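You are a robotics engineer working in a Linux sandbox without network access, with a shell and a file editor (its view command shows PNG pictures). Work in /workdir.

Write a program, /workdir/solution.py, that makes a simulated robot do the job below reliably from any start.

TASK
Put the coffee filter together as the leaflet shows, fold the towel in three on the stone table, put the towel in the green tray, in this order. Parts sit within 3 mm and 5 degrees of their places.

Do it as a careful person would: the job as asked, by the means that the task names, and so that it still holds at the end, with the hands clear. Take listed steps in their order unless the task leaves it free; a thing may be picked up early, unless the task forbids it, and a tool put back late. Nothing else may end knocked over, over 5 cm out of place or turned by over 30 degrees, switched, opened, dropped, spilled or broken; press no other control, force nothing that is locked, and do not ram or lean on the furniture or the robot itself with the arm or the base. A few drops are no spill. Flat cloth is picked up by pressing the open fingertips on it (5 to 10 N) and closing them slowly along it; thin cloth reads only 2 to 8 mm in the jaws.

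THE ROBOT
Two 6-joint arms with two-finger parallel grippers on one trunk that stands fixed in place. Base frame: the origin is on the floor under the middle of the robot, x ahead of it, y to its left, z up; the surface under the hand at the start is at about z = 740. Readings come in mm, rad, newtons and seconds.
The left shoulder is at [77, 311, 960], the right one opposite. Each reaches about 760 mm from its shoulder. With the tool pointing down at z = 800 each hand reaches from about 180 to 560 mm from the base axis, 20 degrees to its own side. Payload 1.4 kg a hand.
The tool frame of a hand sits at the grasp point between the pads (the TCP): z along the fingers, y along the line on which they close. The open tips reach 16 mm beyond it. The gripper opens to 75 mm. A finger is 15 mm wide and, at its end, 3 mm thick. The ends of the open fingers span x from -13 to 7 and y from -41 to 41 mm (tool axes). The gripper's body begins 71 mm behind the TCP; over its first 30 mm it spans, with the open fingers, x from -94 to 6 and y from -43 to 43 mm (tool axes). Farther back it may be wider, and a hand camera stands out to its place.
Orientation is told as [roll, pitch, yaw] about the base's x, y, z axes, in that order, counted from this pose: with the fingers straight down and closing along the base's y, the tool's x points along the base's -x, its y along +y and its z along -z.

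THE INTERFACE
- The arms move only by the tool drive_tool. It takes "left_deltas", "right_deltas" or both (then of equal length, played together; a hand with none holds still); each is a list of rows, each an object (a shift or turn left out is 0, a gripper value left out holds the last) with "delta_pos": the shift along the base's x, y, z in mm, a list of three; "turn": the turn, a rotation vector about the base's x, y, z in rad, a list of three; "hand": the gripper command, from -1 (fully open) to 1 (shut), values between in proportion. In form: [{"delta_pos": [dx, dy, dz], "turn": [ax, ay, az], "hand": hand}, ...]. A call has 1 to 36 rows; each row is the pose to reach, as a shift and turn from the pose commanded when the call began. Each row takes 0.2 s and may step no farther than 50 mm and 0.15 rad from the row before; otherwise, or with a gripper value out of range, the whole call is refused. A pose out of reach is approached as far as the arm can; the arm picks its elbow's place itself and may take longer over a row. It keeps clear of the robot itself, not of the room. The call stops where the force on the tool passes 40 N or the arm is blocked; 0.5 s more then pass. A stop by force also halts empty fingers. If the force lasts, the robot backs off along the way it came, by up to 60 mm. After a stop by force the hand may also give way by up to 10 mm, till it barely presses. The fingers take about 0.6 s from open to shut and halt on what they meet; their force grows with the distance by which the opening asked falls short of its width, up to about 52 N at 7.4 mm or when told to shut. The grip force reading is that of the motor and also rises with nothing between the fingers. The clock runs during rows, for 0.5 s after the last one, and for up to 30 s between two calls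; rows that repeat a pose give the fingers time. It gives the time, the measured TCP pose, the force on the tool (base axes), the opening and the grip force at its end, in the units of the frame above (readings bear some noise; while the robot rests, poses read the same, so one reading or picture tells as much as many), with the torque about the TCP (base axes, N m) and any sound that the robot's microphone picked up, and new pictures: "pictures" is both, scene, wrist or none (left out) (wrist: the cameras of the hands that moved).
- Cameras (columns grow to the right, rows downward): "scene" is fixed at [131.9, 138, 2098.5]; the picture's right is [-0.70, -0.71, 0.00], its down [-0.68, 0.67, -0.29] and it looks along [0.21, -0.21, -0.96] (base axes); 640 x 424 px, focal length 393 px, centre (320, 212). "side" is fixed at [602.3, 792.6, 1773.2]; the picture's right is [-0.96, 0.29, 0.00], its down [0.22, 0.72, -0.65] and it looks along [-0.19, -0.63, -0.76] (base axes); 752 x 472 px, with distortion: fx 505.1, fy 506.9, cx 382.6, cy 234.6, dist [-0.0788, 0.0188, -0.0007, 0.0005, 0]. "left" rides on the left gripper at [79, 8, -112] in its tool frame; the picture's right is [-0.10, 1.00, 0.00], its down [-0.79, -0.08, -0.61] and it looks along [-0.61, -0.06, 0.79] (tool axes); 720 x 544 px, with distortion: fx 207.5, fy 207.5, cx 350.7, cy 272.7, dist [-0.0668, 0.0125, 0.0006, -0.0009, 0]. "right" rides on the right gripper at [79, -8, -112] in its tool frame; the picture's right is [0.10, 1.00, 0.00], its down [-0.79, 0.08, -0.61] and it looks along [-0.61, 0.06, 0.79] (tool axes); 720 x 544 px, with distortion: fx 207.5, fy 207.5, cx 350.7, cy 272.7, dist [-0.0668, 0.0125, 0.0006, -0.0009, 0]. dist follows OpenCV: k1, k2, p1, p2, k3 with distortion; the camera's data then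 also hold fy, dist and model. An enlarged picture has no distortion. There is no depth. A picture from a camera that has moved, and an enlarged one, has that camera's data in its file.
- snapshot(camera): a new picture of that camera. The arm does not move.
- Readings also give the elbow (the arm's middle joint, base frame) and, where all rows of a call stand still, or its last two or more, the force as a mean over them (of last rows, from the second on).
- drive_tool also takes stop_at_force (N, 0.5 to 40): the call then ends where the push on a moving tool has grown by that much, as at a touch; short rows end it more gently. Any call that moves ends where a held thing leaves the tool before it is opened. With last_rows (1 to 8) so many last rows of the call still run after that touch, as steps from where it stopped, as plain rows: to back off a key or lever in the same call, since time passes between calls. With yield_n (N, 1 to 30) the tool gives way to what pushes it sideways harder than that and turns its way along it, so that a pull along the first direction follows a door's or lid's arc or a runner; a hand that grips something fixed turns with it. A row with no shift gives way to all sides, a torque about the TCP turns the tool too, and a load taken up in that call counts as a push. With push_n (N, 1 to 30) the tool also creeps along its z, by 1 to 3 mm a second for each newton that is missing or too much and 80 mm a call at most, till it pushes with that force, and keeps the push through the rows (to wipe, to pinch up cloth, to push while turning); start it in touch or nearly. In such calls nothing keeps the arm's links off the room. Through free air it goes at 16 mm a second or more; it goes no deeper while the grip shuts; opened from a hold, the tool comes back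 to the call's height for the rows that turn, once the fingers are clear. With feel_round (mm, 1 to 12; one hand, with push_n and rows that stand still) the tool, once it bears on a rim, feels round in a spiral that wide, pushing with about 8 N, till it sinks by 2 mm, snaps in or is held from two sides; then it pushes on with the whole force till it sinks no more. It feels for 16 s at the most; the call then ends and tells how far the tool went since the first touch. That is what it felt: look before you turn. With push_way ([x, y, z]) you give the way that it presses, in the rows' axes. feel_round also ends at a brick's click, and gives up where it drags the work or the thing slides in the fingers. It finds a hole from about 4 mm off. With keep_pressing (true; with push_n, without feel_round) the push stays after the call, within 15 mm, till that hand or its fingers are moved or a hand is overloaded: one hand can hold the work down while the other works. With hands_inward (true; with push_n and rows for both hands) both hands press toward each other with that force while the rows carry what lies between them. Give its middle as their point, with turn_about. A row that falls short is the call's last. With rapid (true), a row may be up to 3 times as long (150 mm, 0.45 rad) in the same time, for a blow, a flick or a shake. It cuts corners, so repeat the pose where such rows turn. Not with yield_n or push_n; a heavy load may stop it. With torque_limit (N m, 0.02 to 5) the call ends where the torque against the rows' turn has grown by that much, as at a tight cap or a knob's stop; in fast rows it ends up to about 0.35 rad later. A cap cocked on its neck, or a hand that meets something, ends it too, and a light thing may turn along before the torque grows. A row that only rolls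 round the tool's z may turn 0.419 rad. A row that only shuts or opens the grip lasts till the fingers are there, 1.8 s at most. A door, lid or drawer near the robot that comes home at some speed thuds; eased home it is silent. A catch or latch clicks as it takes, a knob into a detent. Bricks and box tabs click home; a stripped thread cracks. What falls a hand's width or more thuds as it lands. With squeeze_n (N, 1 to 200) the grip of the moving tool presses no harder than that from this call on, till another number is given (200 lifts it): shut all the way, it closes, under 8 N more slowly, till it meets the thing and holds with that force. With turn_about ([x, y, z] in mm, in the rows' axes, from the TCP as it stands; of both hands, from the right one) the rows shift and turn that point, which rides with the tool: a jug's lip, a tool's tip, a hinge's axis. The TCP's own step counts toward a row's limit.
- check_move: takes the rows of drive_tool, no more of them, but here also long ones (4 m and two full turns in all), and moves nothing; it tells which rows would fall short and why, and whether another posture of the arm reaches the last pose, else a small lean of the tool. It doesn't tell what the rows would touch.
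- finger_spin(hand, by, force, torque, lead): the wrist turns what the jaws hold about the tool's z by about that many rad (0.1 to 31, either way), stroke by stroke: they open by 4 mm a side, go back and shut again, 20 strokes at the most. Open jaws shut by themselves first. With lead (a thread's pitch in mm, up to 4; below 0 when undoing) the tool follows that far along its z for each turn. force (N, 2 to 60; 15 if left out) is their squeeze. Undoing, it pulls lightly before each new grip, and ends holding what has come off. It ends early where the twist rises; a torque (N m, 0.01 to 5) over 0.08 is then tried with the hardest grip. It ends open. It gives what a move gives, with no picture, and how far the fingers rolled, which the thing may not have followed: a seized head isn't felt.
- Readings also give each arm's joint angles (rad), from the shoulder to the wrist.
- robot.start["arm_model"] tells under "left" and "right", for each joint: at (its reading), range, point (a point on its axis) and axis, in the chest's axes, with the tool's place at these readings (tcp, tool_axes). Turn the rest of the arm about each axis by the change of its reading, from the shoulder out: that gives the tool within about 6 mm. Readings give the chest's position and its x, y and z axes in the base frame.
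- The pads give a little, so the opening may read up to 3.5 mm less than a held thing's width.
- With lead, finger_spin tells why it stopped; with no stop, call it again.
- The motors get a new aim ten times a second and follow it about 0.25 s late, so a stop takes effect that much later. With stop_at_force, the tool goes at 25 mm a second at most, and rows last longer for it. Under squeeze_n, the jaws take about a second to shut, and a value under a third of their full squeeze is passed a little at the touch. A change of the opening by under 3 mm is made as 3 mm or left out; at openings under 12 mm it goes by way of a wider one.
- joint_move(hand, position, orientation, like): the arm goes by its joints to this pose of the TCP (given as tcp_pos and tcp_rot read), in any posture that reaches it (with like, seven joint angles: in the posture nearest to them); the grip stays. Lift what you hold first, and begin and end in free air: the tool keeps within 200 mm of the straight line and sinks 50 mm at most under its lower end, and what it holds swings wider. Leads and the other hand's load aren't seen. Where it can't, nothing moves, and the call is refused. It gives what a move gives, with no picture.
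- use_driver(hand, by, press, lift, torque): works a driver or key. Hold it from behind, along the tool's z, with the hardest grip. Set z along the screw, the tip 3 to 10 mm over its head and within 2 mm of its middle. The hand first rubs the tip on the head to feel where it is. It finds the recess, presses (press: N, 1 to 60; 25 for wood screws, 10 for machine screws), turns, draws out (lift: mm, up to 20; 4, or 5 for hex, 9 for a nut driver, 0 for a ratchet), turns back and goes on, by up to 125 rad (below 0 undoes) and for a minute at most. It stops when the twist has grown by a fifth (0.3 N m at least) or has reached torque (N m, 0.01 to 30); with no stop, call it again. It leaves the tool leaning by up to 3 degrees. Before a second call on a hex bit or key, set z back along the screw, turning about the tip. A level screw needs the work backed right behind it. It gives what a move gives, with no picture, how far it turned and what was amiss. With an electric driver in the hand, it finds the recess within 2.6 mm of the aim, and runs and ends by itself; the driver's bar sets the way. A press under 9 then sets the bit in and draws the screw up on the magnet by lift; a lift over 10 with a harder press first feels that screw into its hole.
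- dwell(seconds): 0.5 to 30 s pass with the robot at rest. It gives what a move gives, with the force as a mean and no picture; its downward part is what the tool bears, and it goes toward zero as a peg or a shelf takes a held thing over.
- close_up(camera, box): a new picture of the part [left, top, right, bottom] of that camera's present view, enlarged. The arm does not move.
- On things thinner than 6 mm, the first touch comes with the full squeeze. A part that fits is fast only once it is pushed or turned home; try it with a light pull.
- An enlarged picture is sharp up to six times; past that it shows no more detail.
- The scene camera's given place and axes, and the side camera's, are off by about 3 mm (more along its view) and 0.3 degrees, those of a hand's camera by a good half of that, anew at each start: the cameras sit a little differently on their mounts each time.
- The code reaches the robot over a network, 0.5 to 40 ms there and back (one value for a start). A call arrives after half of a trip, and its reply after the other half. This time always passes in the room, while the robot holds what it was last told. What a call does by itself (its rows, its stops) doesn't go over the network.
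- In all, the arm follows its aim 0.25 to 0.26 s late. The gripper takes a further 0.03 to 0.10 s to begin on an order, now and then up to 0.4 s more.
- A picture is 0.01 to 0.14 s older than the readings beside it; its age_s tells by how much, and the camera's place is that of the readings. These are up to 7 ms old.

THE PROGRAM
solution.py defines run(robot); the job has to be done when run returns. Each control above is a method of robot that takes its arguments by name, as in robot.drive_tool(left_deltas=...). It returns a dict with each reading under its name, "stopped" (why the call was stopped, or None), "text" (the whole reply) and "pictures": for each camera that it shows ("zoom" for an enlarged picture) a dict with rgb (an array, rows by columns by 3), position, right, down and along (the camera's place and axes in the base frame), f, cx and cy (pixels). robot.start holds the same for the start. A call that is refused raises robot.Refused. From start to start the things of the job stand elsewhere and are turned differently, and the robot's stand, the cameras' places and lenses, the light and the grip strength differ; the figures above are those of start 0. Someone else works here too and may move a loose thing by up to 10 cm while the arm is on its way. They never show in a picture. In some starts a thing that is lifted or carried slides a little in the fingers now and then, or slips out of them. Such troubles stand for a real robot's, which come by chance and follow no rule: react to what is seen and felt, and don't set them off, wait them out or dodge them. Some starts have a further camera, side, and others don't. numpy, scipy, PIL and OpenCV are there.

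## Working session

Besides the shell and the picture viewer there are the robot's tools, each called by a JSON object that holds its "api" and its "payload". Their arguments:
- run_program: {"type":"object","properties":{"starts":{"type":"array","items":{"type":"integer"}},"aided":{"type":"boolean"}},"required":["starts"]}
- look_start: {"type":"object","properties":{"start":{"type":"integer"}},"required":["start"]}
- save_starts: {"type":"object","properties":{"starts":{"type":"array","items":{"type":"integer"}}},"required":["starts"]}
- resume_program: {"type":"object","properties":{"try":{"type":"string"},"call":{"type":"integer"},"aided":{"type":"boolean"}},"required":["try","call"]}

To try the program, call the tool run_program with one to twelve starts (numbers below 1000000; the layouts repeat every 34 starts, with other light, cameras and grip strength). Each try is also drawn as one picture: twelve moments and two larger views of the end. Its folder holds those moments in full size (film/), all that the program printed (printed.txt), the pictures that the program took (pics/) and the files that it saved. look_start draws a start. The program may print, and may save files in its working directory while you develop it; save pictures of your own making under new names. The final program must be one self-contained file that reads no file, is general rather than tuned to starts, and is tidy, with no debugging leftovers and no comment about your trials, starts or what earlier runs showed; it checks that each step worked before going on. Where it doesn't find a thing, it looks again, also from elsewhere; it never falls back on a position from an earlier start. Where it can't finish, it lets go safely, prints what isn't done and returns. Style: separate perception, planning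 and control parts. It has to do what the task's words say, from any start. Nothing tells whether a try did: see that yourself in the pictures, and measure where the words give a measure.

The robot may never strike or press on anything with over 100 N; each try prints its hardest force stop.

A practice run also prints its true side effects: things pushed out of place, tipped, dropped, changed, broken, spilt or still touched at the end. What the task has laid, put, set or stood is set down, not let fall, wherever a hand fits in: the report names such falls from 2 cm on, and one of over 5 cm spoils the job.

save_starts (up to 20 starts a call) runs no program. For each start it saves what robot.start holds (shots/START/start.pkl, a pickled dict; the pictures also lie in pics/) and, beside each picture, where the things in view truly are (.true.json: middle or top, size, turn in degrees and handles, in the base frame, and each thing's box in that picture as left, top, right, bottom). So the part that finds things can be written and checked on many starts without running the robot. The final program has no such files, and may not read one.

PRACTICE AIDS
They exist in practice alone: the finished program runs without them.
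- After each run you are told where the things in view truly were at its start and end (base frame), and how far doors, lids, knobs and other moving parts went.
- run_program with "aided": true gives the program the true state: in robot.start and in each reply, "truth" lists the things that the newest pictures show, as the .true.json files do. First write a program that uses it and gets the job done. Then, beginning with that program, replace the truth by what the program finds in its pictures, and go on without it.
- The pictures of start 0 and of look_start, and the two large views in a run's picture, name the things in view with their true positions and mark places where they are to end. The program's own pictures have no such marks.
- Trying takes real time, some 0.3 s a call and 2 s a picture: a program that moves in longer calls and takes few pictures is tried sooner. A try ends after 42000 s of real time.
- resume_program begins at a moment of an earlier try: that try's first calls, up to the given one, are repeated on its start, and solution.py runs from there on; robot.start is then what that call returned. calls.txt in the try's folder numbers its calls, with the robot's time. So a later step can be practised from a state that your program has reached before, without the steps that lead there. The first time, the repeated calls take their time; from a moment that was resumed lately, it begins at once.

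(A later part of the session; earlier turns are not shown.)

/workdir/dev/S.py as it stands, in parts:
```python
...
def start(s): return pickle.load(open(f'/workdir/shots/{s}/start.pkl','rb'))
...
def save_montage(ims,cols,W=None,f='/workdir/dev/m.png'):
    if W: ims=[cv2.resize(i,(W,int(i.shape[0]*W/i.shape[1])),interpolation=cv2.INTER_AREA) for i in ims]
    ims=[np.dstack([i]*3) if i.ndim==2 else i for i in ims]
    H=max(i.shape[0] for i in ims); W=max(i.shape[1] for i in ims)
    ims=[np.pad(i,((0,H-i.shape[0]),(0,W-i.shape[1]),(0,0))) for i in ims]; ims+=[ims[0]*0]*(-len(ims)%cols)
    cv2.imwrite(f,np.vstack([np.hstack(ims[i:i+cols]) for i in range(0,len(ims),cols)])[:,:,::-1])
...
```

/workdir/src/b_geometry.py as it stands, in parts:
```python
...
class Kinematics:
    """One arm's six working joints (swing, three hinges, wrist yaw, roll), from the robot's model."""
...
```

```bash
cd /workdir && cat src/d_room.py src/e_towel.py
```

```text
# ======================================================================== perception: the room

def soft(x):
    """0 below -0.5, 1 above 0.5 and a ramp between."""
    return np.clip(x + 0.5, 0, 1)


def disc(radius):
    return cv2.getStructuringElement(cv2.MORPH_ELLIPSE, (2 * int(radius) + 1,) * 2)


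def blobs(mask):
    """The connected parts of a mask, the largest first."""
    count, labels, stats, _ = cv2.connectedComponentsWithStats(mask.astype(np.uint8))
    return [labels == i for i in sorted(range(1, count), key=lambda i: -stats[i, cv2.CC_STAT_AREA])[:12]]


def table_colour(view):
    """The colour of the bare table in a picture: that of the brighter half of the work area."""
    grid = Grid((430, -100), 260, 12)
    pixels = grid.pixels(view, TABLE_Z)
    colours = sample(cv2.GaussianBlur(view.rgb, (0, 0), 1.5), pixels)[pixels[..., 0] >= 0].astype(float) + 1
    if len(colours) < 20:
        colours = view.rgb[::8, ::8].reshape(-1, 3).astype(float) + 1
    return np.median(colours[colours[:, 1] >= np.median(colours[:, 1])], axis=0)


class Colours:
    """What each pixel looks like, judged against the table's colour."""

    def __init__(self, view, table=None, blur=0.8):
        table = table_colour(view) if table is None else table
        self.relative = cv2.GaussianBlur(view.rgb.astype(np.float32), (0, 0), blur) / table.astype(np.float32)
        log = np.log(self.relative + 0.03)
        self.red, self.blue, self.light = log[..., 0] - log[..., 1], log[..., 2] - log[..., 1], log[..., 1]
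        self.table = (soft((0.10 - abs(self.red)) / 0.08) * soft((0.13 - abs(self.blue)) / 0.08)
                      * soft((self.light + 0.8) / 0.3))
        self.tray = soft((-self.red - 0.25) / 0.4)
        self.board = soft((self.red - 0.12) / 0.16) * soft((-self.light - 0.15) / 0.3)


SLABS = {"tray": (TRAY_SIZE, TRAY_RIM_Z, 25.0), "board": (BOARD_SIZE, BOARD_Z, 8.0)}


def slab_outline(name, place, eye):
    """Points on the straight edges that bound the tray or the board as seen from eye.

    Gives them in the slab's own frame, with the edges' outward normals.
    """
    (length, width), top, corner = SLABS[name]
    eye = Rect(place[:2], place[2], length, width).local(eye)
    points, normals = [], []
    for normal, reach, span in (((1, 0), length, width), ((-1, 0), length, width),
                                ((0, 1), width, length), ((0, -1), width, length)):
        normal = np.array(normal, float)
        z = TABLE_Z + 0.5 if eye @ normal > reach / 2 else top - 0.5
        for s in np.arange(corner - span / 2, span / 2 - corner, 8.0):
            points.append(at(normal * reach / 2 + left_of(normal) * s, z))
            normals.append(at(normal, 0))
    return np.array(points), np.array(normals)


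def placed(points, place):
    return points @ rotation([0, 0, place[2]]).T + at(place, 0)


def match_outline(view, colours, name, place, search):
    """Where a slab's edges show near their expected places: own points, pixels, pixel normals."""
    own, normals = slab_outline(name, place, view.position)
    points = placed(own, place)
    seen = view.sees(points, 6) & (abs(np.linalg.norm(view.project(points) - view.centre, axis=1))
                                   < 1.7 * view.focal[0])
    own, normals, points = own[seen], normals[seen], points[seen]
    if not len(own):
        return own, np.zeros((0, 2)), np.zeros((0, 2))
    pixels = view.project(points)
    along = view.project(placed(own + np.cross(UP, normals), place)) - pixels
    across = np.c_[-along[:, 1], along[:, 0]] / np.linalg.norm(along, axis=1, keepdims=True)
    across *= np.sign(np.sum((view.project(placed(own + normals, place)) - pixels) * across, 1))[:, None]
    span, offsets = 10, np.arange(-search - 5, search + 5.1, 0.5)
    lines = pixels[:, None] + across[:, None] * offsets[None, :, None]
    slab = np.cumsum(sample(getattr(colours, name), lines), 1) / span
    table = np.cumsum(sample(colours.table, lines), 1) / span
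    score = ((2 * slab[:, span:-span] - slab[:, :-2 * span] - slab[:, 2 * span:])
             * (table[:, 2 * span:] - table[:, span:-span] > 0.25))
    good, best = score.max(1) > 0.4, score.argmax(1) + span
    tint = sample(colours.relative[..., 0] - colours.relative[..., 1], lines) * (1 if name == "board" else -1)
    near = best[:, None] + np.arange(-5, 6)
    drop = np.maximum(-np.take_along_axis(np.diff(tint, axis=1), near, 1), 0) ** 2 + 1e-9
    shift = np.sum(drop * (offsets[near] + 0.25), 1) / drop.sum(1)
    return own[good], (pixels + across * shift[:, None])[good], across[good]


def outline_error(view, place, match):
    own, pixels, across = match
    return np.sum((view.project(placed(own, place)) - pixels) * across, 1)


def find_slab(view, name):
    """The place (x, y, direction) of the tray or the board in a picture from above, or None."""
    (length, width), top, _ = SLABS[name]
    colours, grid = Colours(view), Grid((430, -100), 560, 5)
    pixels = grid.pixels(view, top)
    slab, table = sample(getattr(colours, name), pixels), sample(colours.table, pixels)
    reach = int(length / 2 + 50) // grid.step
    local = np.stack(np.meshgrid(*[np.arange(-reach, reach + 1)] * 2), -1)[..., ::-1] * grid.step
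    best, place = 0.0, None
    for angle in np.radians(np.arange(-90, 90, 4)):
        distance = Rect((0, 0), angle, length, width).distance(local)
        inside, around = (distance < 0).astype(np.float32), ((distance > 4) & (distance < 30)).astype(np.float32)
        score = (cv2.filter2D(slab - 0.5 * table, -1, inside / inside.sum(), borderType=cv2.BORDER_CONSTANT)
                 + cv2.filter2D(0.5 * table - slab, -1, around / around.sum(), borderType=cv2.BORDER_CONSTANT))
        _, value, _, cell = cv2.minMaxLoc(score)
        if value > best:
            best, place = value, np.r_[grid.world(cell), angle]
    if best < 0.45:
        return None
    for search in (8, 4, 3):
        match = match_outline(view, colours, name, place, search)
        if len(match[0]) < 20:
            return None
        place = fit(lambda x: outline_error(view, x, match), place, place, [10, 10, 0.1], 1.0)
    return place


def calibrate(kinematics, scene_views, hand_shots, places):
    """Both arms' errors and the scene camera's error, from views of the tray and the board.

    hand_shots are (view, side, joint readings, lean); places are the slabs' rough places.
    Also gives the slabs' places and the misfit of each camera's edge points.
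    """
    names = list(places)
    cameras = ["scene"] * len(scene_views) + [side for _, side, _, _ in hand_shots]
    colours = [Colours(view) for view in scene_views + [shot[0] for shot in hand_shots]]
    mean = np.r_[ArmErrors.MEAN, ArmErrors.MEAN, np.zeros(9), np.concatenate([places[name] for name in names])]
    spread = np.r_[ArmErrors.SPREAD, ArmErrors.SPREAD, 3, 3, 5, [0.005] * 3, [0.5] * 3, [30, 30, 0.1] * len(names)]

    def unpack(x):
        arms = {side: ArmErrors(kinematics[side], x[8 * i:8 * i + 8]) for i, side in enumerate(SIDES)}
        views = ([correct_scene(view, x[16:22]) for view in scene_views]
                 + [arms[side].correct(view, q, lean) for view, side, q, lean in hand_shots])
        return arms, views, dict(zip(names, x[25:].reshape(-1, 3)))

    def errors(x):
        _, views, slabs = unpack(x)
        edge_bias = dict(zip(SIDES + ("scene",), x[22:25]))
        return [np.concatenate([outline_error(view, slabs[name], match[name]) for name in names]) - edge_bias[camera]
                for view, match, camera in zip(views, matches, cameras)]

    x = mean
    for search, scale in ((40, 16.0), (25, 8.0), (12, 4.0), (6, 2.5), (4, 2.0)):
        _, views, slabs = unpack(x)
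        matches = [{name: match_outline(view, tint, name, slabs[name], 5 if camera == "scene" else search)
                    for name in names} for view, tint, camera in zip(views, colours, cameras)]
        weights = [3.0 if camera == "scene" else 1.0 for camera in cameras]
        x = fit(lambda x: np.concatenate([w * e for w, e in zip(weights, errors(x))]), x, mean, spread / 2, scale, 3)
    misfit = {camera: np.abs(np.concatenate([e for e, c in zip(errors(x), cameras) if c == camera]))
              for camera in set(cameras)}
    arms, _, slabs = unpack(x)
    return arms, x[16:22], slabs, misfit


# ======================================================================== perception: the towel

STRIPE_INSET = 21.5


def towel_pattern(a, b):
    """The towel's redness a mm in from a long edge and b mm in from a short one."""
    lines = np.maximum(soft((4 - abs(wrap(a - 20, 40))) / 4), soft((4 - abs(wrap(b - 52, 40))) / 4) * (b > 30))
    stripe = soft((7.5 - abs(b - STRIPE_INSET)) / 4)
    return np.maximum(0.52 * lines, stripe) * soft(a / 4) * soft(b / 4)


def steps_from(mask, cell):
    """For each cell of a mask, the length in cells of the way to it from one of them."""
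    steps, reached = np.zeros(mask.shape), np.zeros(mask.shape, np.uint8)
    reached[cell] = 1
    kernels = [cv2.getStructuringElement(shape, (3, 3)) for shape in (cv2.MORPH_CROSS, cv2.MORPH_RECT)]
    for count in itertools.count(1):
        grown = cv2.dilate(reached, kernels[count % 2]) & mask
        if np.array_equal(grown, reached):
            return steps
        steps[grown > reached], reached = count, grown


class Edge:
    """A place on the towel's outline or at the end of a stripe, with the way out of the cloth there."""

    def __init__(self, point, outward, corner=0.0, body=None, stripe=None):
        self.point, self.outward = np.array(point, float), unit(outward)
        self.corner, self.body, self.stripe = corner, body, stripe
        self.bare = 1.0


class Cloth:
    """The towel as a picture shows it, mapped onto the table."""

    def __init__(self, view, middle, half, ignore, table=None):
        self.grid = Grid(middle, half, 1.5)
        colours = Colours(view, table, 1.0)
        pixels = self.grid.pixels(view, TABLE_Z + 2)
        red = sample((colours.red + 0.4 * colours.blue) * soft((colours.relative[..., 0] - 0.25) / 0.15), pixels)
        wood = cv2.dilate(cv2.morphologyEx((red > 0.14).astype(np.uint8), cv2.MORPH_OPEN, disc(15)), disc(4))
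        self.red = np.where(wood | ignore(self.grid.points()), 0, red).astype(np.float32)
        self.seen = (pixels[..., 0] >= 0) & (wood == 0)
        lines = cv2.morphologyEx((self.red > 0.3).astype(np.uint8), cv2.MORPH_OPEN, np.ones((2, 2), np.uint8))
        closed = cv2.morphologyEx(np.pad(lines, 25), cv2.MORPH_CLOSE, disc(19))[25:-25, 25:-25]
        self.mask = ndimage.binary_fill_holes(max(blobs(closed) + [closed < 0], key=lambda b: self.red[b].sum()))
        self.area = self.mask.sum() * self.grid.step ** 2
        self.points = self.grid.points()[self.mask]
        self.ends, self.tips = [], []
        if self.area > 3000:
            self.middle = self.points.mean(axis=0)
            self.ends, self.tips = self.stripe_ends(), self.outline_tips()
            for edge in self.ends:
                beyond = edge.point + np.outer([10, 16, 22], edge.outward)
                edge.bare = 1 - float(self.values(self.mask, beyond).mean())

    def values(self, image, xy):
        xy = np.asarray(xy, float)
        return sample(image.astype(np.float32), self.grid.cells(xy.reshape(-1, xy.shape[-2], 2))).reshape(xy.shape[:-1])

    def stripes(self):
        """The middle line of each visible piece of the dark stripes."""
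        dark = cv2.morphologyEx((self.mask & (self.red > 0.76)).astype(np.uint8), cv2.MORPH_OPEN, disc(1))
        for piece in blobs(dark):
            window = ndimage.find_objects(piece.astype(int))[0]
            mask, xy = piece[window].astype(np.uint8), self.grid.points()[window]
            if mask.sum() * self.grid.step ** 2 < 220:
                break
            steps = steps_from(mask, tuple(np.argwhere(mask)[0]))
            steps = steps_from(mask, np.unravel_index(steps.argmax(), steps.shape)) // 4
            line = np.array([xy[(steps == k) & (mask > 0)].mean(axis=0) for k in range(int(steps.max()) + 1)])
            if len(line) >= 6:
                yield line[2:-2]
            else:
                middle = xy[mask > 0].mean(axis=0)
                yield middle + np.outer([-1, 1], np.linalg.svd(xy[mask > 0] - middle, full_matrices=False)[2][0])

    def stripe_ends(self):
        ends = []
        for line in self.stripes():
            pair = []
            for path in (line, line[::-1]):
                outward = unit(path[0] - path[min(5, len(path) - 1)])
                ray = path[0] + np.outer(np.arange(0, 30, 0.5), outward)
                pair.append(self.corner_at(ray[np.argmax(self.values(self.red, ray) < 0.55)], outward))
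            way = np.r_[[pair[0].point], line[1:-1:2], [pair[1].point]]
            pair[0].stripe = pair[1].stripe = float(np.linalg.norm(np.diff(way, axis=0), axis=1).sum())
            pair[0].partner, pair[1].partner = pair[::-1]
            ends += pair
        return ends

    def corner_at(self, point, outward):
        """A stripe's end, with how well the pattern there fits that of a corner of the towel."""
        a, b = (v.ravel() for v in np.meshgrid(np.arange(3.0, 70, 2), np.r_[3:11:2, 33:66:2]))
        pattern = towel_pattern(a, b)
        pattern = unit(pattern - pattern.mean())
        poses = list(itertools.product((1, -1), np.arange(-0.2, 0.21, 0.05), (-4, -2, 0, 2, 4), (-2, 0, 2)))
        hand, turn, inward, aside = np.array(poses, float).T[..., None]
        out = heading(angle_of(outward) + turn)
        xy = point - out * (a + inward)[..., None] + left_of(out) * (hand * (b - STRIPE_INSET + aside))[..., None]
        red = np.minimum(self.values(self.red, xy), 0.6)
        red -= red.mean(axis=1, keepdims=True)
        scores = red @ pattern / (np.linalg.norm(red, axis=1) + 0.2)
        best = scores.argmax()
        return Edge(point, outward, float(scores[best]), left_of(outward) * hand[best, 0])

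    def outline_tips(self):
        """The places that stand out farthest, all round."""
        tips = []
        for direction in heading(np.arange(16) * np.pi / 8):
            reach = self.points @ direction
            tip = self.points[reach > reach.max() - 3].mean(axis=0)
            if all(norm(tip - other.point) > 35 for other in tips):
                near = self.points[np.linalg.norm(self.points - tip, axis=1) < 40]
                tips.append(Edge(tip, tip - near.mean(axis=0)))
        return tips
```

```bash
cd /workdir && for f in S.py harness.py cl0.py cl1.py e10.py e9.py vis.py mk.sh tops.sh; do echo "#### $f"; cat dev/$f; done; ls runs; cat shots/0/pics/000_scene.true.json | head -80
```

```text
#### S.py
# loads the current src modules into one namespace:  from S import *
import glob as _g, json, os, pickle, sys, time, glob
for _f in sorted(_g.glob('/workdir/src/*.py')): exec(compile(open(_f).read(),_f,'exec'),globals())
np.set_printoptions(precision=2,suppress=True,linewidth=170)
def truth(s):
    th={}
    for f in glob.glob(f'/workdir/shots/{s%34}/pics/*.true.json'):
        for t in json.load(open(f))['things']: th[t['name']]=t
    return th
def start(s): return pickle.load(open(f'/workdir/shots/{s}/start.pkl','rb'))
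def loadv(f):
    f=f[:-4] if f.endswith('.png') else f
    j=f+'.json' if os.path.exists(f+'.json') else os.path.join(os.path.dirname(f),'000_'+f.split('_')[-1]+'.json')
    c=json.load(open(j)); c['rgb']=cv2.imread(f+'.png')[:,:,::-1].copy(); return View(c)
def save_montage(ims,cols,W=None,f='/workdir/dev/m.png'):
    if W: ims=[cv2.resize(i,(W,int(i.shape[0]*W/i.shape[1])),interpolation=cv2.INTER_AREA) for i in ims]
    ims=[np.dstack([i]*3) if i.ndim==2 else i for i in ims]
    H=max(i.shape[0] for i in ims); W=max(i.shape[1] for i in ims)
    ims=[np.pad(i,((0,H-i.shape[0]),(0,W-i.shape[1]),(0,0))) for i in ims]; ims+=[ims[0]*0]*(-len(ims)%cols)
    cv2.imwrite(f,np.vstack([np.hstack(ims[i:i+cols]) for i in range(0,len(ims),cols)])[:,:,::-1])
sys.modules['<run_path>']=sys.modules[__name__]
#### harness.py


# ---- development harness
import os, sys, time, pickle
np.set_printoptions(precision=1,suppress=True,linewidth=170)
def start_no(): return int(os.getcwd().split('_start')[1].split('_')[0])
def _register():
    import types
    m=types.ModuleType(__name__); m.__dict__.update(globals()); sys.modules[__name__]=m
class Spy:
    def __init__(s,robot):
        _register()
        s.r=robot; s.start=robot.start; s.Refused=robot.Refused; s.n=0; s.t0=time.time(); s.t=0
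        s.truth={t['name']:t for t in robot.start.get('truth',[])}
        sys.stdout=open('log.txt','w',buffering=1)
    def __getattr__(s,name):
        if name.startswith('__'): raise AttributeError(name)
        def call(**kw):
            r=getattr(s.r,name)(**kw); s.n+=1; s.last=r; s.t=r.get('time_s',s.t)
            for t in r.get('truth',[]): s.truth[t['name']]=t
            notes=[l for l in r.get('text','').split('\n') if not l.startswith(('time_s','left_','right_','chest','left joints allow','right joints allow','taken','every row')) and 'of its own' not in l and l.strip()]
            if name=='drive_tool':
                print('#%d t=%.0f/%.0f'%(s.n,s.t,time.time()-s.t0),*['%s[%d] %s F%s op %s'%(h[0],len(kw[h+'_deltas']),r[h+'_tcp_pos'],r[h+'_contact_force'],r[h+'_opening']) for h in SIDES if h+'_deltas' in kw],{k:v for k,v in kw.items() if 'deltas' not in k} or '',*[n[:220] for n in notes])
            elif notes and name!='dwell': print('#%d'%s.n,name,*[n[:220] for n in notes])
            return r
        return call
def checkpoint(obj,rig,name):
    spy=rig.robot; rig.stand({'left':[None]}); rig.robot=None
    pickle.dump((obj,spy.n,spy.truth),open('ck_%s.pkl'%name,'wb')); rig.robot=spy; print('CHECKPOINT',name,spy.n)
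def restore(robot,run,name):
    _register()
    obj,n,truth=pickle.load(open('/workdir/runs/%s_start%d/ck_%s.pkl'%(run,start_no(),name),'rb'))
    spy=Spy(robot); spy.n=n; spy.truth=truth; obj.rig.robot=spy; return obj
def side_view(spy,P,rad):
    if not hasattr(Spy,'sv'): Spy.sv=View(spy.start['pictures']['side'] if 'side' in spy.start.get('pictures',{}) else spy.snapshot(camera='side')['pictures']['side'])
    v=Spy.sv; u=v.project(np.array(P,float)); h=v.size*np.clip(2*rad*v.focal[0]/norm(v.position-P)/v.size[1],1/6,.95)/2; u=np.clip(u,h,v.size-h)
    spy.close_up(camera='side',box=[int(a) for a in np.r_[u-h,u+h]])
#### cl0.py
def toff(B):
    T=B.rig.robot.truth; return at((B.slabs['tray'][:2]-T['green tray']['centre'][:2]+B.slabs['board'][:2]-T['coffee filter board']['centre'][:2])/2,0)
def look(B,rad=260,park=True,tag=''):
    if park: B.park()
    spy=B.rig.robot; z=B.rig.close_up('scene',around(spy.truth['towel']['centre'],rad)); t=spy.truth['towel']; C=np.array(t['own_corners'])
    print('LOOK #%d'%spy.n,tag,C.astype(int).tolist(),[int(norm(C[i]-C[i-1])) for i in range(4)],t['lies_open'],t['top_z'],{k:v for k,v in t.items() if k not in('name','centre','corners','own_corners','lies_open','top_z','box')} or '')
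    g=Grid((430,B.mid),300,1.25); im=sample(z.rgb,g.pixels(z,741))[::-1,::-1].copy(); cv2.putText(im,'%d #%d %s'%(start_no(),spy.n,tag),(5,20),0,.7,(255,255,0),2); cv2.imwrite('top_%03d.png'%spy.n,im[...,::-1])
    pickle.dump((z,t,B.slabs,toff(B)),open('look_%03d.pkl'%spy.n,'wb'))
    return C+toff(B),np.array(t['centre'])+toff(B)
def begin(robot):
    spy=Spy(robot); rig=Rig(spy); B=Bench(rig); s=start_no()
    mis,scene,shots=B.calibrate(); pickle.dump((scene,shots,spy.truth),open('cal.pkl','wb'))
    print('CAL',{k:(len(v),round(float(np.median(v)),2)) for k,v in mis.items()},*[np.r_[np.degrees(a.errors.values[:6]),a.errors.values[6:]] for a in rig.arms.values()],B.slabs['tray'][:2]-spy.truth['green tray']['centre'][:2],B.slabs['board'][:2]-spy.truth['coffee filter board']['centre'][:2])
    B.mid=(B.slabs['tray'][1]+90+B.slabs['board'][1]-65)/2
    checkpoint(B,rig,'cal'); return B
#### cl1.py
def shot(B,H,h,tag,rad=60):
    z=B.rig.close_up(h,around(H.tip(h),rad)); im=cv2.resize(z.rgb,(360,272),interpolation=cv2.INTER_AREA); cv2.putText(im,'%s %s %.1f'%(h[0],tag,B.rig.arms[h].opening),(3,260),0,.6,(255,255,0),1); cv2.imwrite('w_%03d.png'%B.rig.robot.n,im[...,::-1])
def sshot(B,P,rad,tag):
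    B.rig.rest(); side_view(B.rig.robot,P,rad); im=cv2.resize(B.rig.robot.last['pictures']['zoom']['rgb'],(433,272),interpolation=cv2.INTER_AREA)[:,36:396].copy(); cv2.putText(im,tag,(3,260),0,.6,(255,255,0),1); cv2.imwrite('w_%03d.png'%B.rig.robot.n,im[...,::-1])
def far_pair(C):
    pair=max(((0,1),(2,3)),key=lambda p:C[p[0],0]+C[p[1],0]); i,j=sorted(pair,key=lambda i:-C[i,1]); return C[i,:2],C[j,:2]
def grab(B,H,spots,**kw):
    held=H.pinch(spots,**kw)
    for k in range(3):
        miss={h:spots[h] for h in spots if h not in held}
        if not miss: break
        print('MISS',list(miss)); H.let_go(list(miss)); held+=H.pinch(miss,**kw)
    return held
#### e10.py
def run(robot):
    B=restore(robot,'012','flat'); rig=B.rig; H=ClothHands(rig); yc=B.mid; L=420; e=14
    C,m=look(B); a,b=far_pair(C); n=unit(a-b); u=-left_of(n); yaw=angle_of(u)
    grab(B,H,{'left':(a-n*12-u*e,yaw),'right':(b+n*12-u*e,yaw)},width=46)
    for h in SIDES: shot(B,H,h,'pinched')
    W=lambda x,z,w=108:{h:([x,yc+rig.arms[h].sign*w,z],0.) for h in SIDES}
    go=lambda seq,step=35:H.carry({h:[w[h] for w in seq] for h in SIDES},step)
    far=560
    go([{h:(H.tip(h)+[0,0,50],yaw) for h in SIDES},W(560,1000),W(far+40,745+L)]); sshot(B,[far,yc,950],260,'hang')
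    go([W(far-40,740+L-70),W(far-160,740+L-170),W(far-2*L/3-20,740+L/3-e)]); sshot(B,[400,yc,800],200,'laid'); look(B,park=False,tag='held')
    go([W(far-2*L/3+50,740+L/3-40),W(far-L/3-e-35,790),W(far-L/3-e-5,752)],25); sshot(B,[400,yc,780],200,'down')
    for h in SIDES: shot(B,H,h,'down')
    H.let_go(SIDES); C,m=look(B,tag='fold1'); checkpoint(B,rig,'fold1')
    a,b=far_pair(C); n=unit(a-b); u=-left_of(n); yaw=angle_of(u); c=(a+b)/2
    grab(B,H,{'left':(a-n*12-u*e,yaw),'right':(b+n*12-u*e,yaw)},width=46)
    for h in SIDES: shot(B,H,h,'pinched')
    W=lambda s,z,w=112:{h:(at(c-u*s+rig.arms[h].sign*w*n,z),yaw) for h in SIDES}
    go([W(e+15,780),W(L/6+10,740+L/3-50),W(L/3,740+L/3-25),W(L/2,740+L/3-45),W(2*L/3-e-25,785),W(2*L/3-e-8,757)],25); sshot(B,[400,yc,780],200,'down')
    for h in SIDES: shot(B,H,h,'down')
    H.let_go(SIDES); look(B,tag='fold2'); checkpoint(B,rig,'fold2')
#### e9.py
def run(robot):
    spy=Spy(robot); rig=Rig(spy); rng=np.random.default_rng(start_no()); out=[]; B=Bench(rig)
    B.park()
    for k in range(700):
        c=np.array([rng.uniform(200,560),rng.uniform(-160,160)]); d=rng.uniform(110,330); n=heading(np.pi/2+rng.uniform(-1,1)); z=rng.choice([742,742,800,900,1050,1150])
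        rows={}; Q={}
        for h,a in rig.arms.items():
            tip=at(c+a.sign*n*d/2,z); yaw=rng.uniform(-1.6,1.6)*rng.choice([.4,1])-a.sign*.3; t=a.least_tilt(tip,yaw,FINGERTIP)
            if t>1.3: break
            R=attitude(0,-t,yaw); Q[h]=a.joints_for(tip-R@FINGERTIP,R); R1=attitude(0,-t,yaw)
            try: mid=a.joints_for(at(np.array([max(tip[0],300),tip[1]+a.sign*120]),max(z,950)),R)
            except Failure: break
            rows[h+'_deltas']=rig.rows(a,[mid,Q[h]],[50,50])
        if len(rows)<2: continue
        try: out.append((Q,robot.check_move(**rows)['text']))
        except Exception as e: print(e)
    pickle.dump(out,open('chk.pkl','wb'))
#### vis.py
def draw_cloth(c,view,tag='',size=None):
    im=np.clip(sample(view.rgb,c.grid.pixels(view,742))*1.4,0,255).astype(np.uint8); n=c.grid.count
    cv2.drawContours(im,cv2.findContours(c.mask.astype(np.uint8),cv2.RETR_EXTERNAL,cv2.CHAIN_APPROX_NONE)[0],-1,(0,255,255),1); im=im[::-1,::-1].copy()
    P=lambda p:tuple(int(round(n-1-a)) for a in c.grid.cells(p))
    for e in c.tips: cv2.line(im,P(e.point),P(e.point+e.outward*12),(0,0,255),2)
    for e in c.ends:
        col=(0,255,0) if e.corner>.6 else (255,255,0); cv2.line(im,P(e.point),P(e.point+e.outward*15),col,2); cv2.line(im,P(e.point),P(e.point+e.body*25),col,1)
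        cv2.putText(im,'%d/%d%s'%(e.corner*100,e.stripe,'' if e.bare>.5 else 'c'),P(e.point+e.outward*25+[0,30]),0,.42,col,1)
    cv2.putText(im,'%s A%.2f'%(tag,c.area/420/280),(4,18),0,.6,(255,255,255),2)
    return im,P
#### mk.sh
#!/bin/bash
# usage: mk.sh [dev files...] -> solution.py = src/*.py + dev files
cd /workdir/dev; cat ../src/*.py "$@" > /workdir/solution.py; python3 -m py_compile /workdir/solution.py
#### tops.sh
#!/bin/bash
# tops.sh RUN cols width : one row of top views per start
cd /workdir; python3 - "$@" <<'P'
import sys,glob,cv2,numpy as np
run,cols,W=sys.argv[1],int(sys.argv[2]),int(sys.argv[3]); rows=[]; sel=sys.argv[4:]
for d in sorted(glob.glob(f'runs/{run}_start*')):
    if sel and d.split('start')[1] not in sel: continue
    ims=[cv2.resize(cv2.imread(f),(W,W),interpolation=cv2.INTER_AREA) for f in sorted(glob.glob(d+'/top_*.png'))]
    if not ims: continue
    ims+=[ims[0]*0]*(-len(ims)%cols); rows+=[np.hstack(ims[i:i+cols]) for i in range(0,len(ims),cols)]
cv2.imwrite('dev/m.png',np.vstack(rows))
P
003_start10
004_start10
005_start0
005_start1
005_start2
005_start4
006_start10
006_start23
006_start27
006_start4
007_start10
007_start23
007_start27
008_start10
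008_start23
008_start27
008_start4
009_start10
010_start10
010_start23
011_start10
011_start23
011_start3
012_start2
012_start24
012_start28
012_start4
013_start2
014_start4
015_start2
{"time_s": 0.0, "things": [{"name": "plain filter cup", "centre": [513.0, 236.0, 777.0], "size": [56.0, 56.0, 58.0], "yaw": -84.0, "tilt": 0, "foot_top_z": [748.0, 806.0], "box": [210, 260, 231, 279]}, {"name": "pierced filter chamber", "centre": [397.0, 287.0, 779.0], "size": [56.0, 55.0, 68.0], "yaw": 83.0, "tilt": 15, "foot_top_z": [738.0, 820.0], "box": [220, 296, 243, 316]}, {"name": "filter plunger", "centre": [232.0, 169.0, 773.0], "size": [46.0, 46.0, 50.0], "yaw": 129.0, "tilt": 0, "foot_top_z": [748.0, 798.0], "box": [287, 309, 301, 324]}, {"name": "filter lid", "centre": [407.0, 206.0, 761.0], "size": [56.0, 56.0, 26.0], "yaw": 90.0, "tilt": 0, "foot_top_z": [748.0, 774.0], "box": [241, 278, 258, 295]}, {"name": "towel", "centre": [470.0, -72.0, 768.0], "corners": [[420.0, -24.0, 743.0], [473.0, -181.0, 741.0], [517.0, -191.0, 756.0], [469.0, 38.0, 743.0]], "top_z": 834.0, "own_corners": [[510.0, -87.0, 741.0], [473.0, -181.0, 741.0], [502.0, -144.0, 776.0], [420.0, -24.0, 743.0]], "lies_open": 0.16, "box": [272, 195, 311, 240]}, {"name": "stone table", "top": [545.0, -100.0, 740.0], "size": [1190.0, 780.0], "yaw": -90.0}, {"name": "towel tray", "top": [346.0, -455.0, 744.0], "size": [174.0, 334.0], "yaw": -83.0}, {"name": "coffee filter board", "centre": [372.0, 206.0, 744.0], "size": [130.0, 300.0, 8.0], "yaw": -90.0, "tilt": 0, "foot_top_z": [740.0, 748.0], "box": [214, 250, 302, 341]}, {"name": "green tray", "centre": [346.0, -455.0, 751.0], "size": [180.0, 340.0, 22.0], "yaw": -83.0, "tilt": 0, "foot_top_z": [740.0, 762.0], "box": [345, 128, 446, 214]}]}
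```

View /workdir/start0/pics/000_side.png

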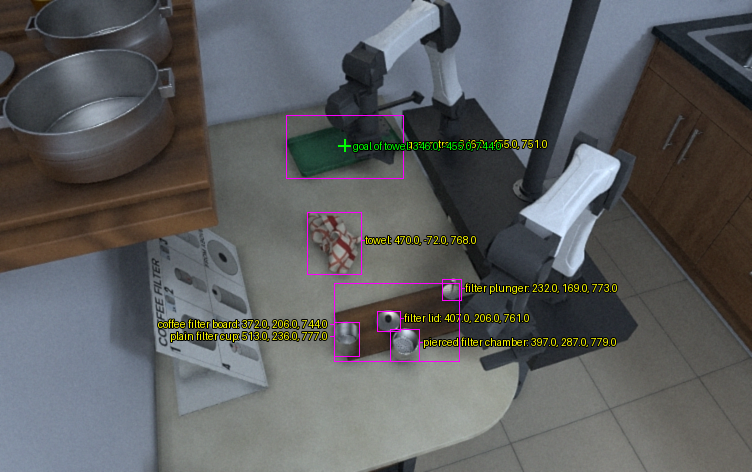

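```bash
cd /workdir/dev && python3 - <<'P'
from S import *
ims=[]
for s in (0,6,8):
    st=start(s); print(s,list(st['pictures']),[ (k,np.array(v['position'])) for k,v in st['pictures'].items() if k in('scene','side')])
    for k in('scene','side'):
        if k in st['pictures']: ims.append(cv2.resize(st['pictures'][k]['rgb'],None,fx=1,fy=1))
        else: ims.append(np.zeros((10,10,3),np.uint8))
save_montage(ims,2)
K=Kinematics(st['arm_model']['left'],st['chest position'],st['chest axes']); print(K.limits,K.links,K.shoulder,K.wrist,K.base)
P
```

```text
0 ['scene', 'right', 'left', 'side'] [('scene', array([ 131.9,  138. , 2098.5])), ('side', array([ 602.3,  792.6, 1773.2]))]
6 ['scene', 'right', 'left', 'side'] [('scene', array([ 741.3, -131.2, 2139.7])), ('side', array([-508.7, 1153.7, 2196.4]))]
8 ['scene', 'right', 'left', 'side'] [('scene', array([ 701.5,  132.1, 2138.9])), ('side', array([ -74.1, 1189.5, 1734.7]))]
[[-2.58  3.02]
 [-1.54  2.06]
 [ 0.03  3.05]
 [-1.54  1.54]
 [ 0.03  3.11]
 [-2.06  2.06]] [263.97 252.25  74.  ] [ 19.98 960.  ] [ -43.95   -0.07 -166.23] [ 59.88 300.12]
```

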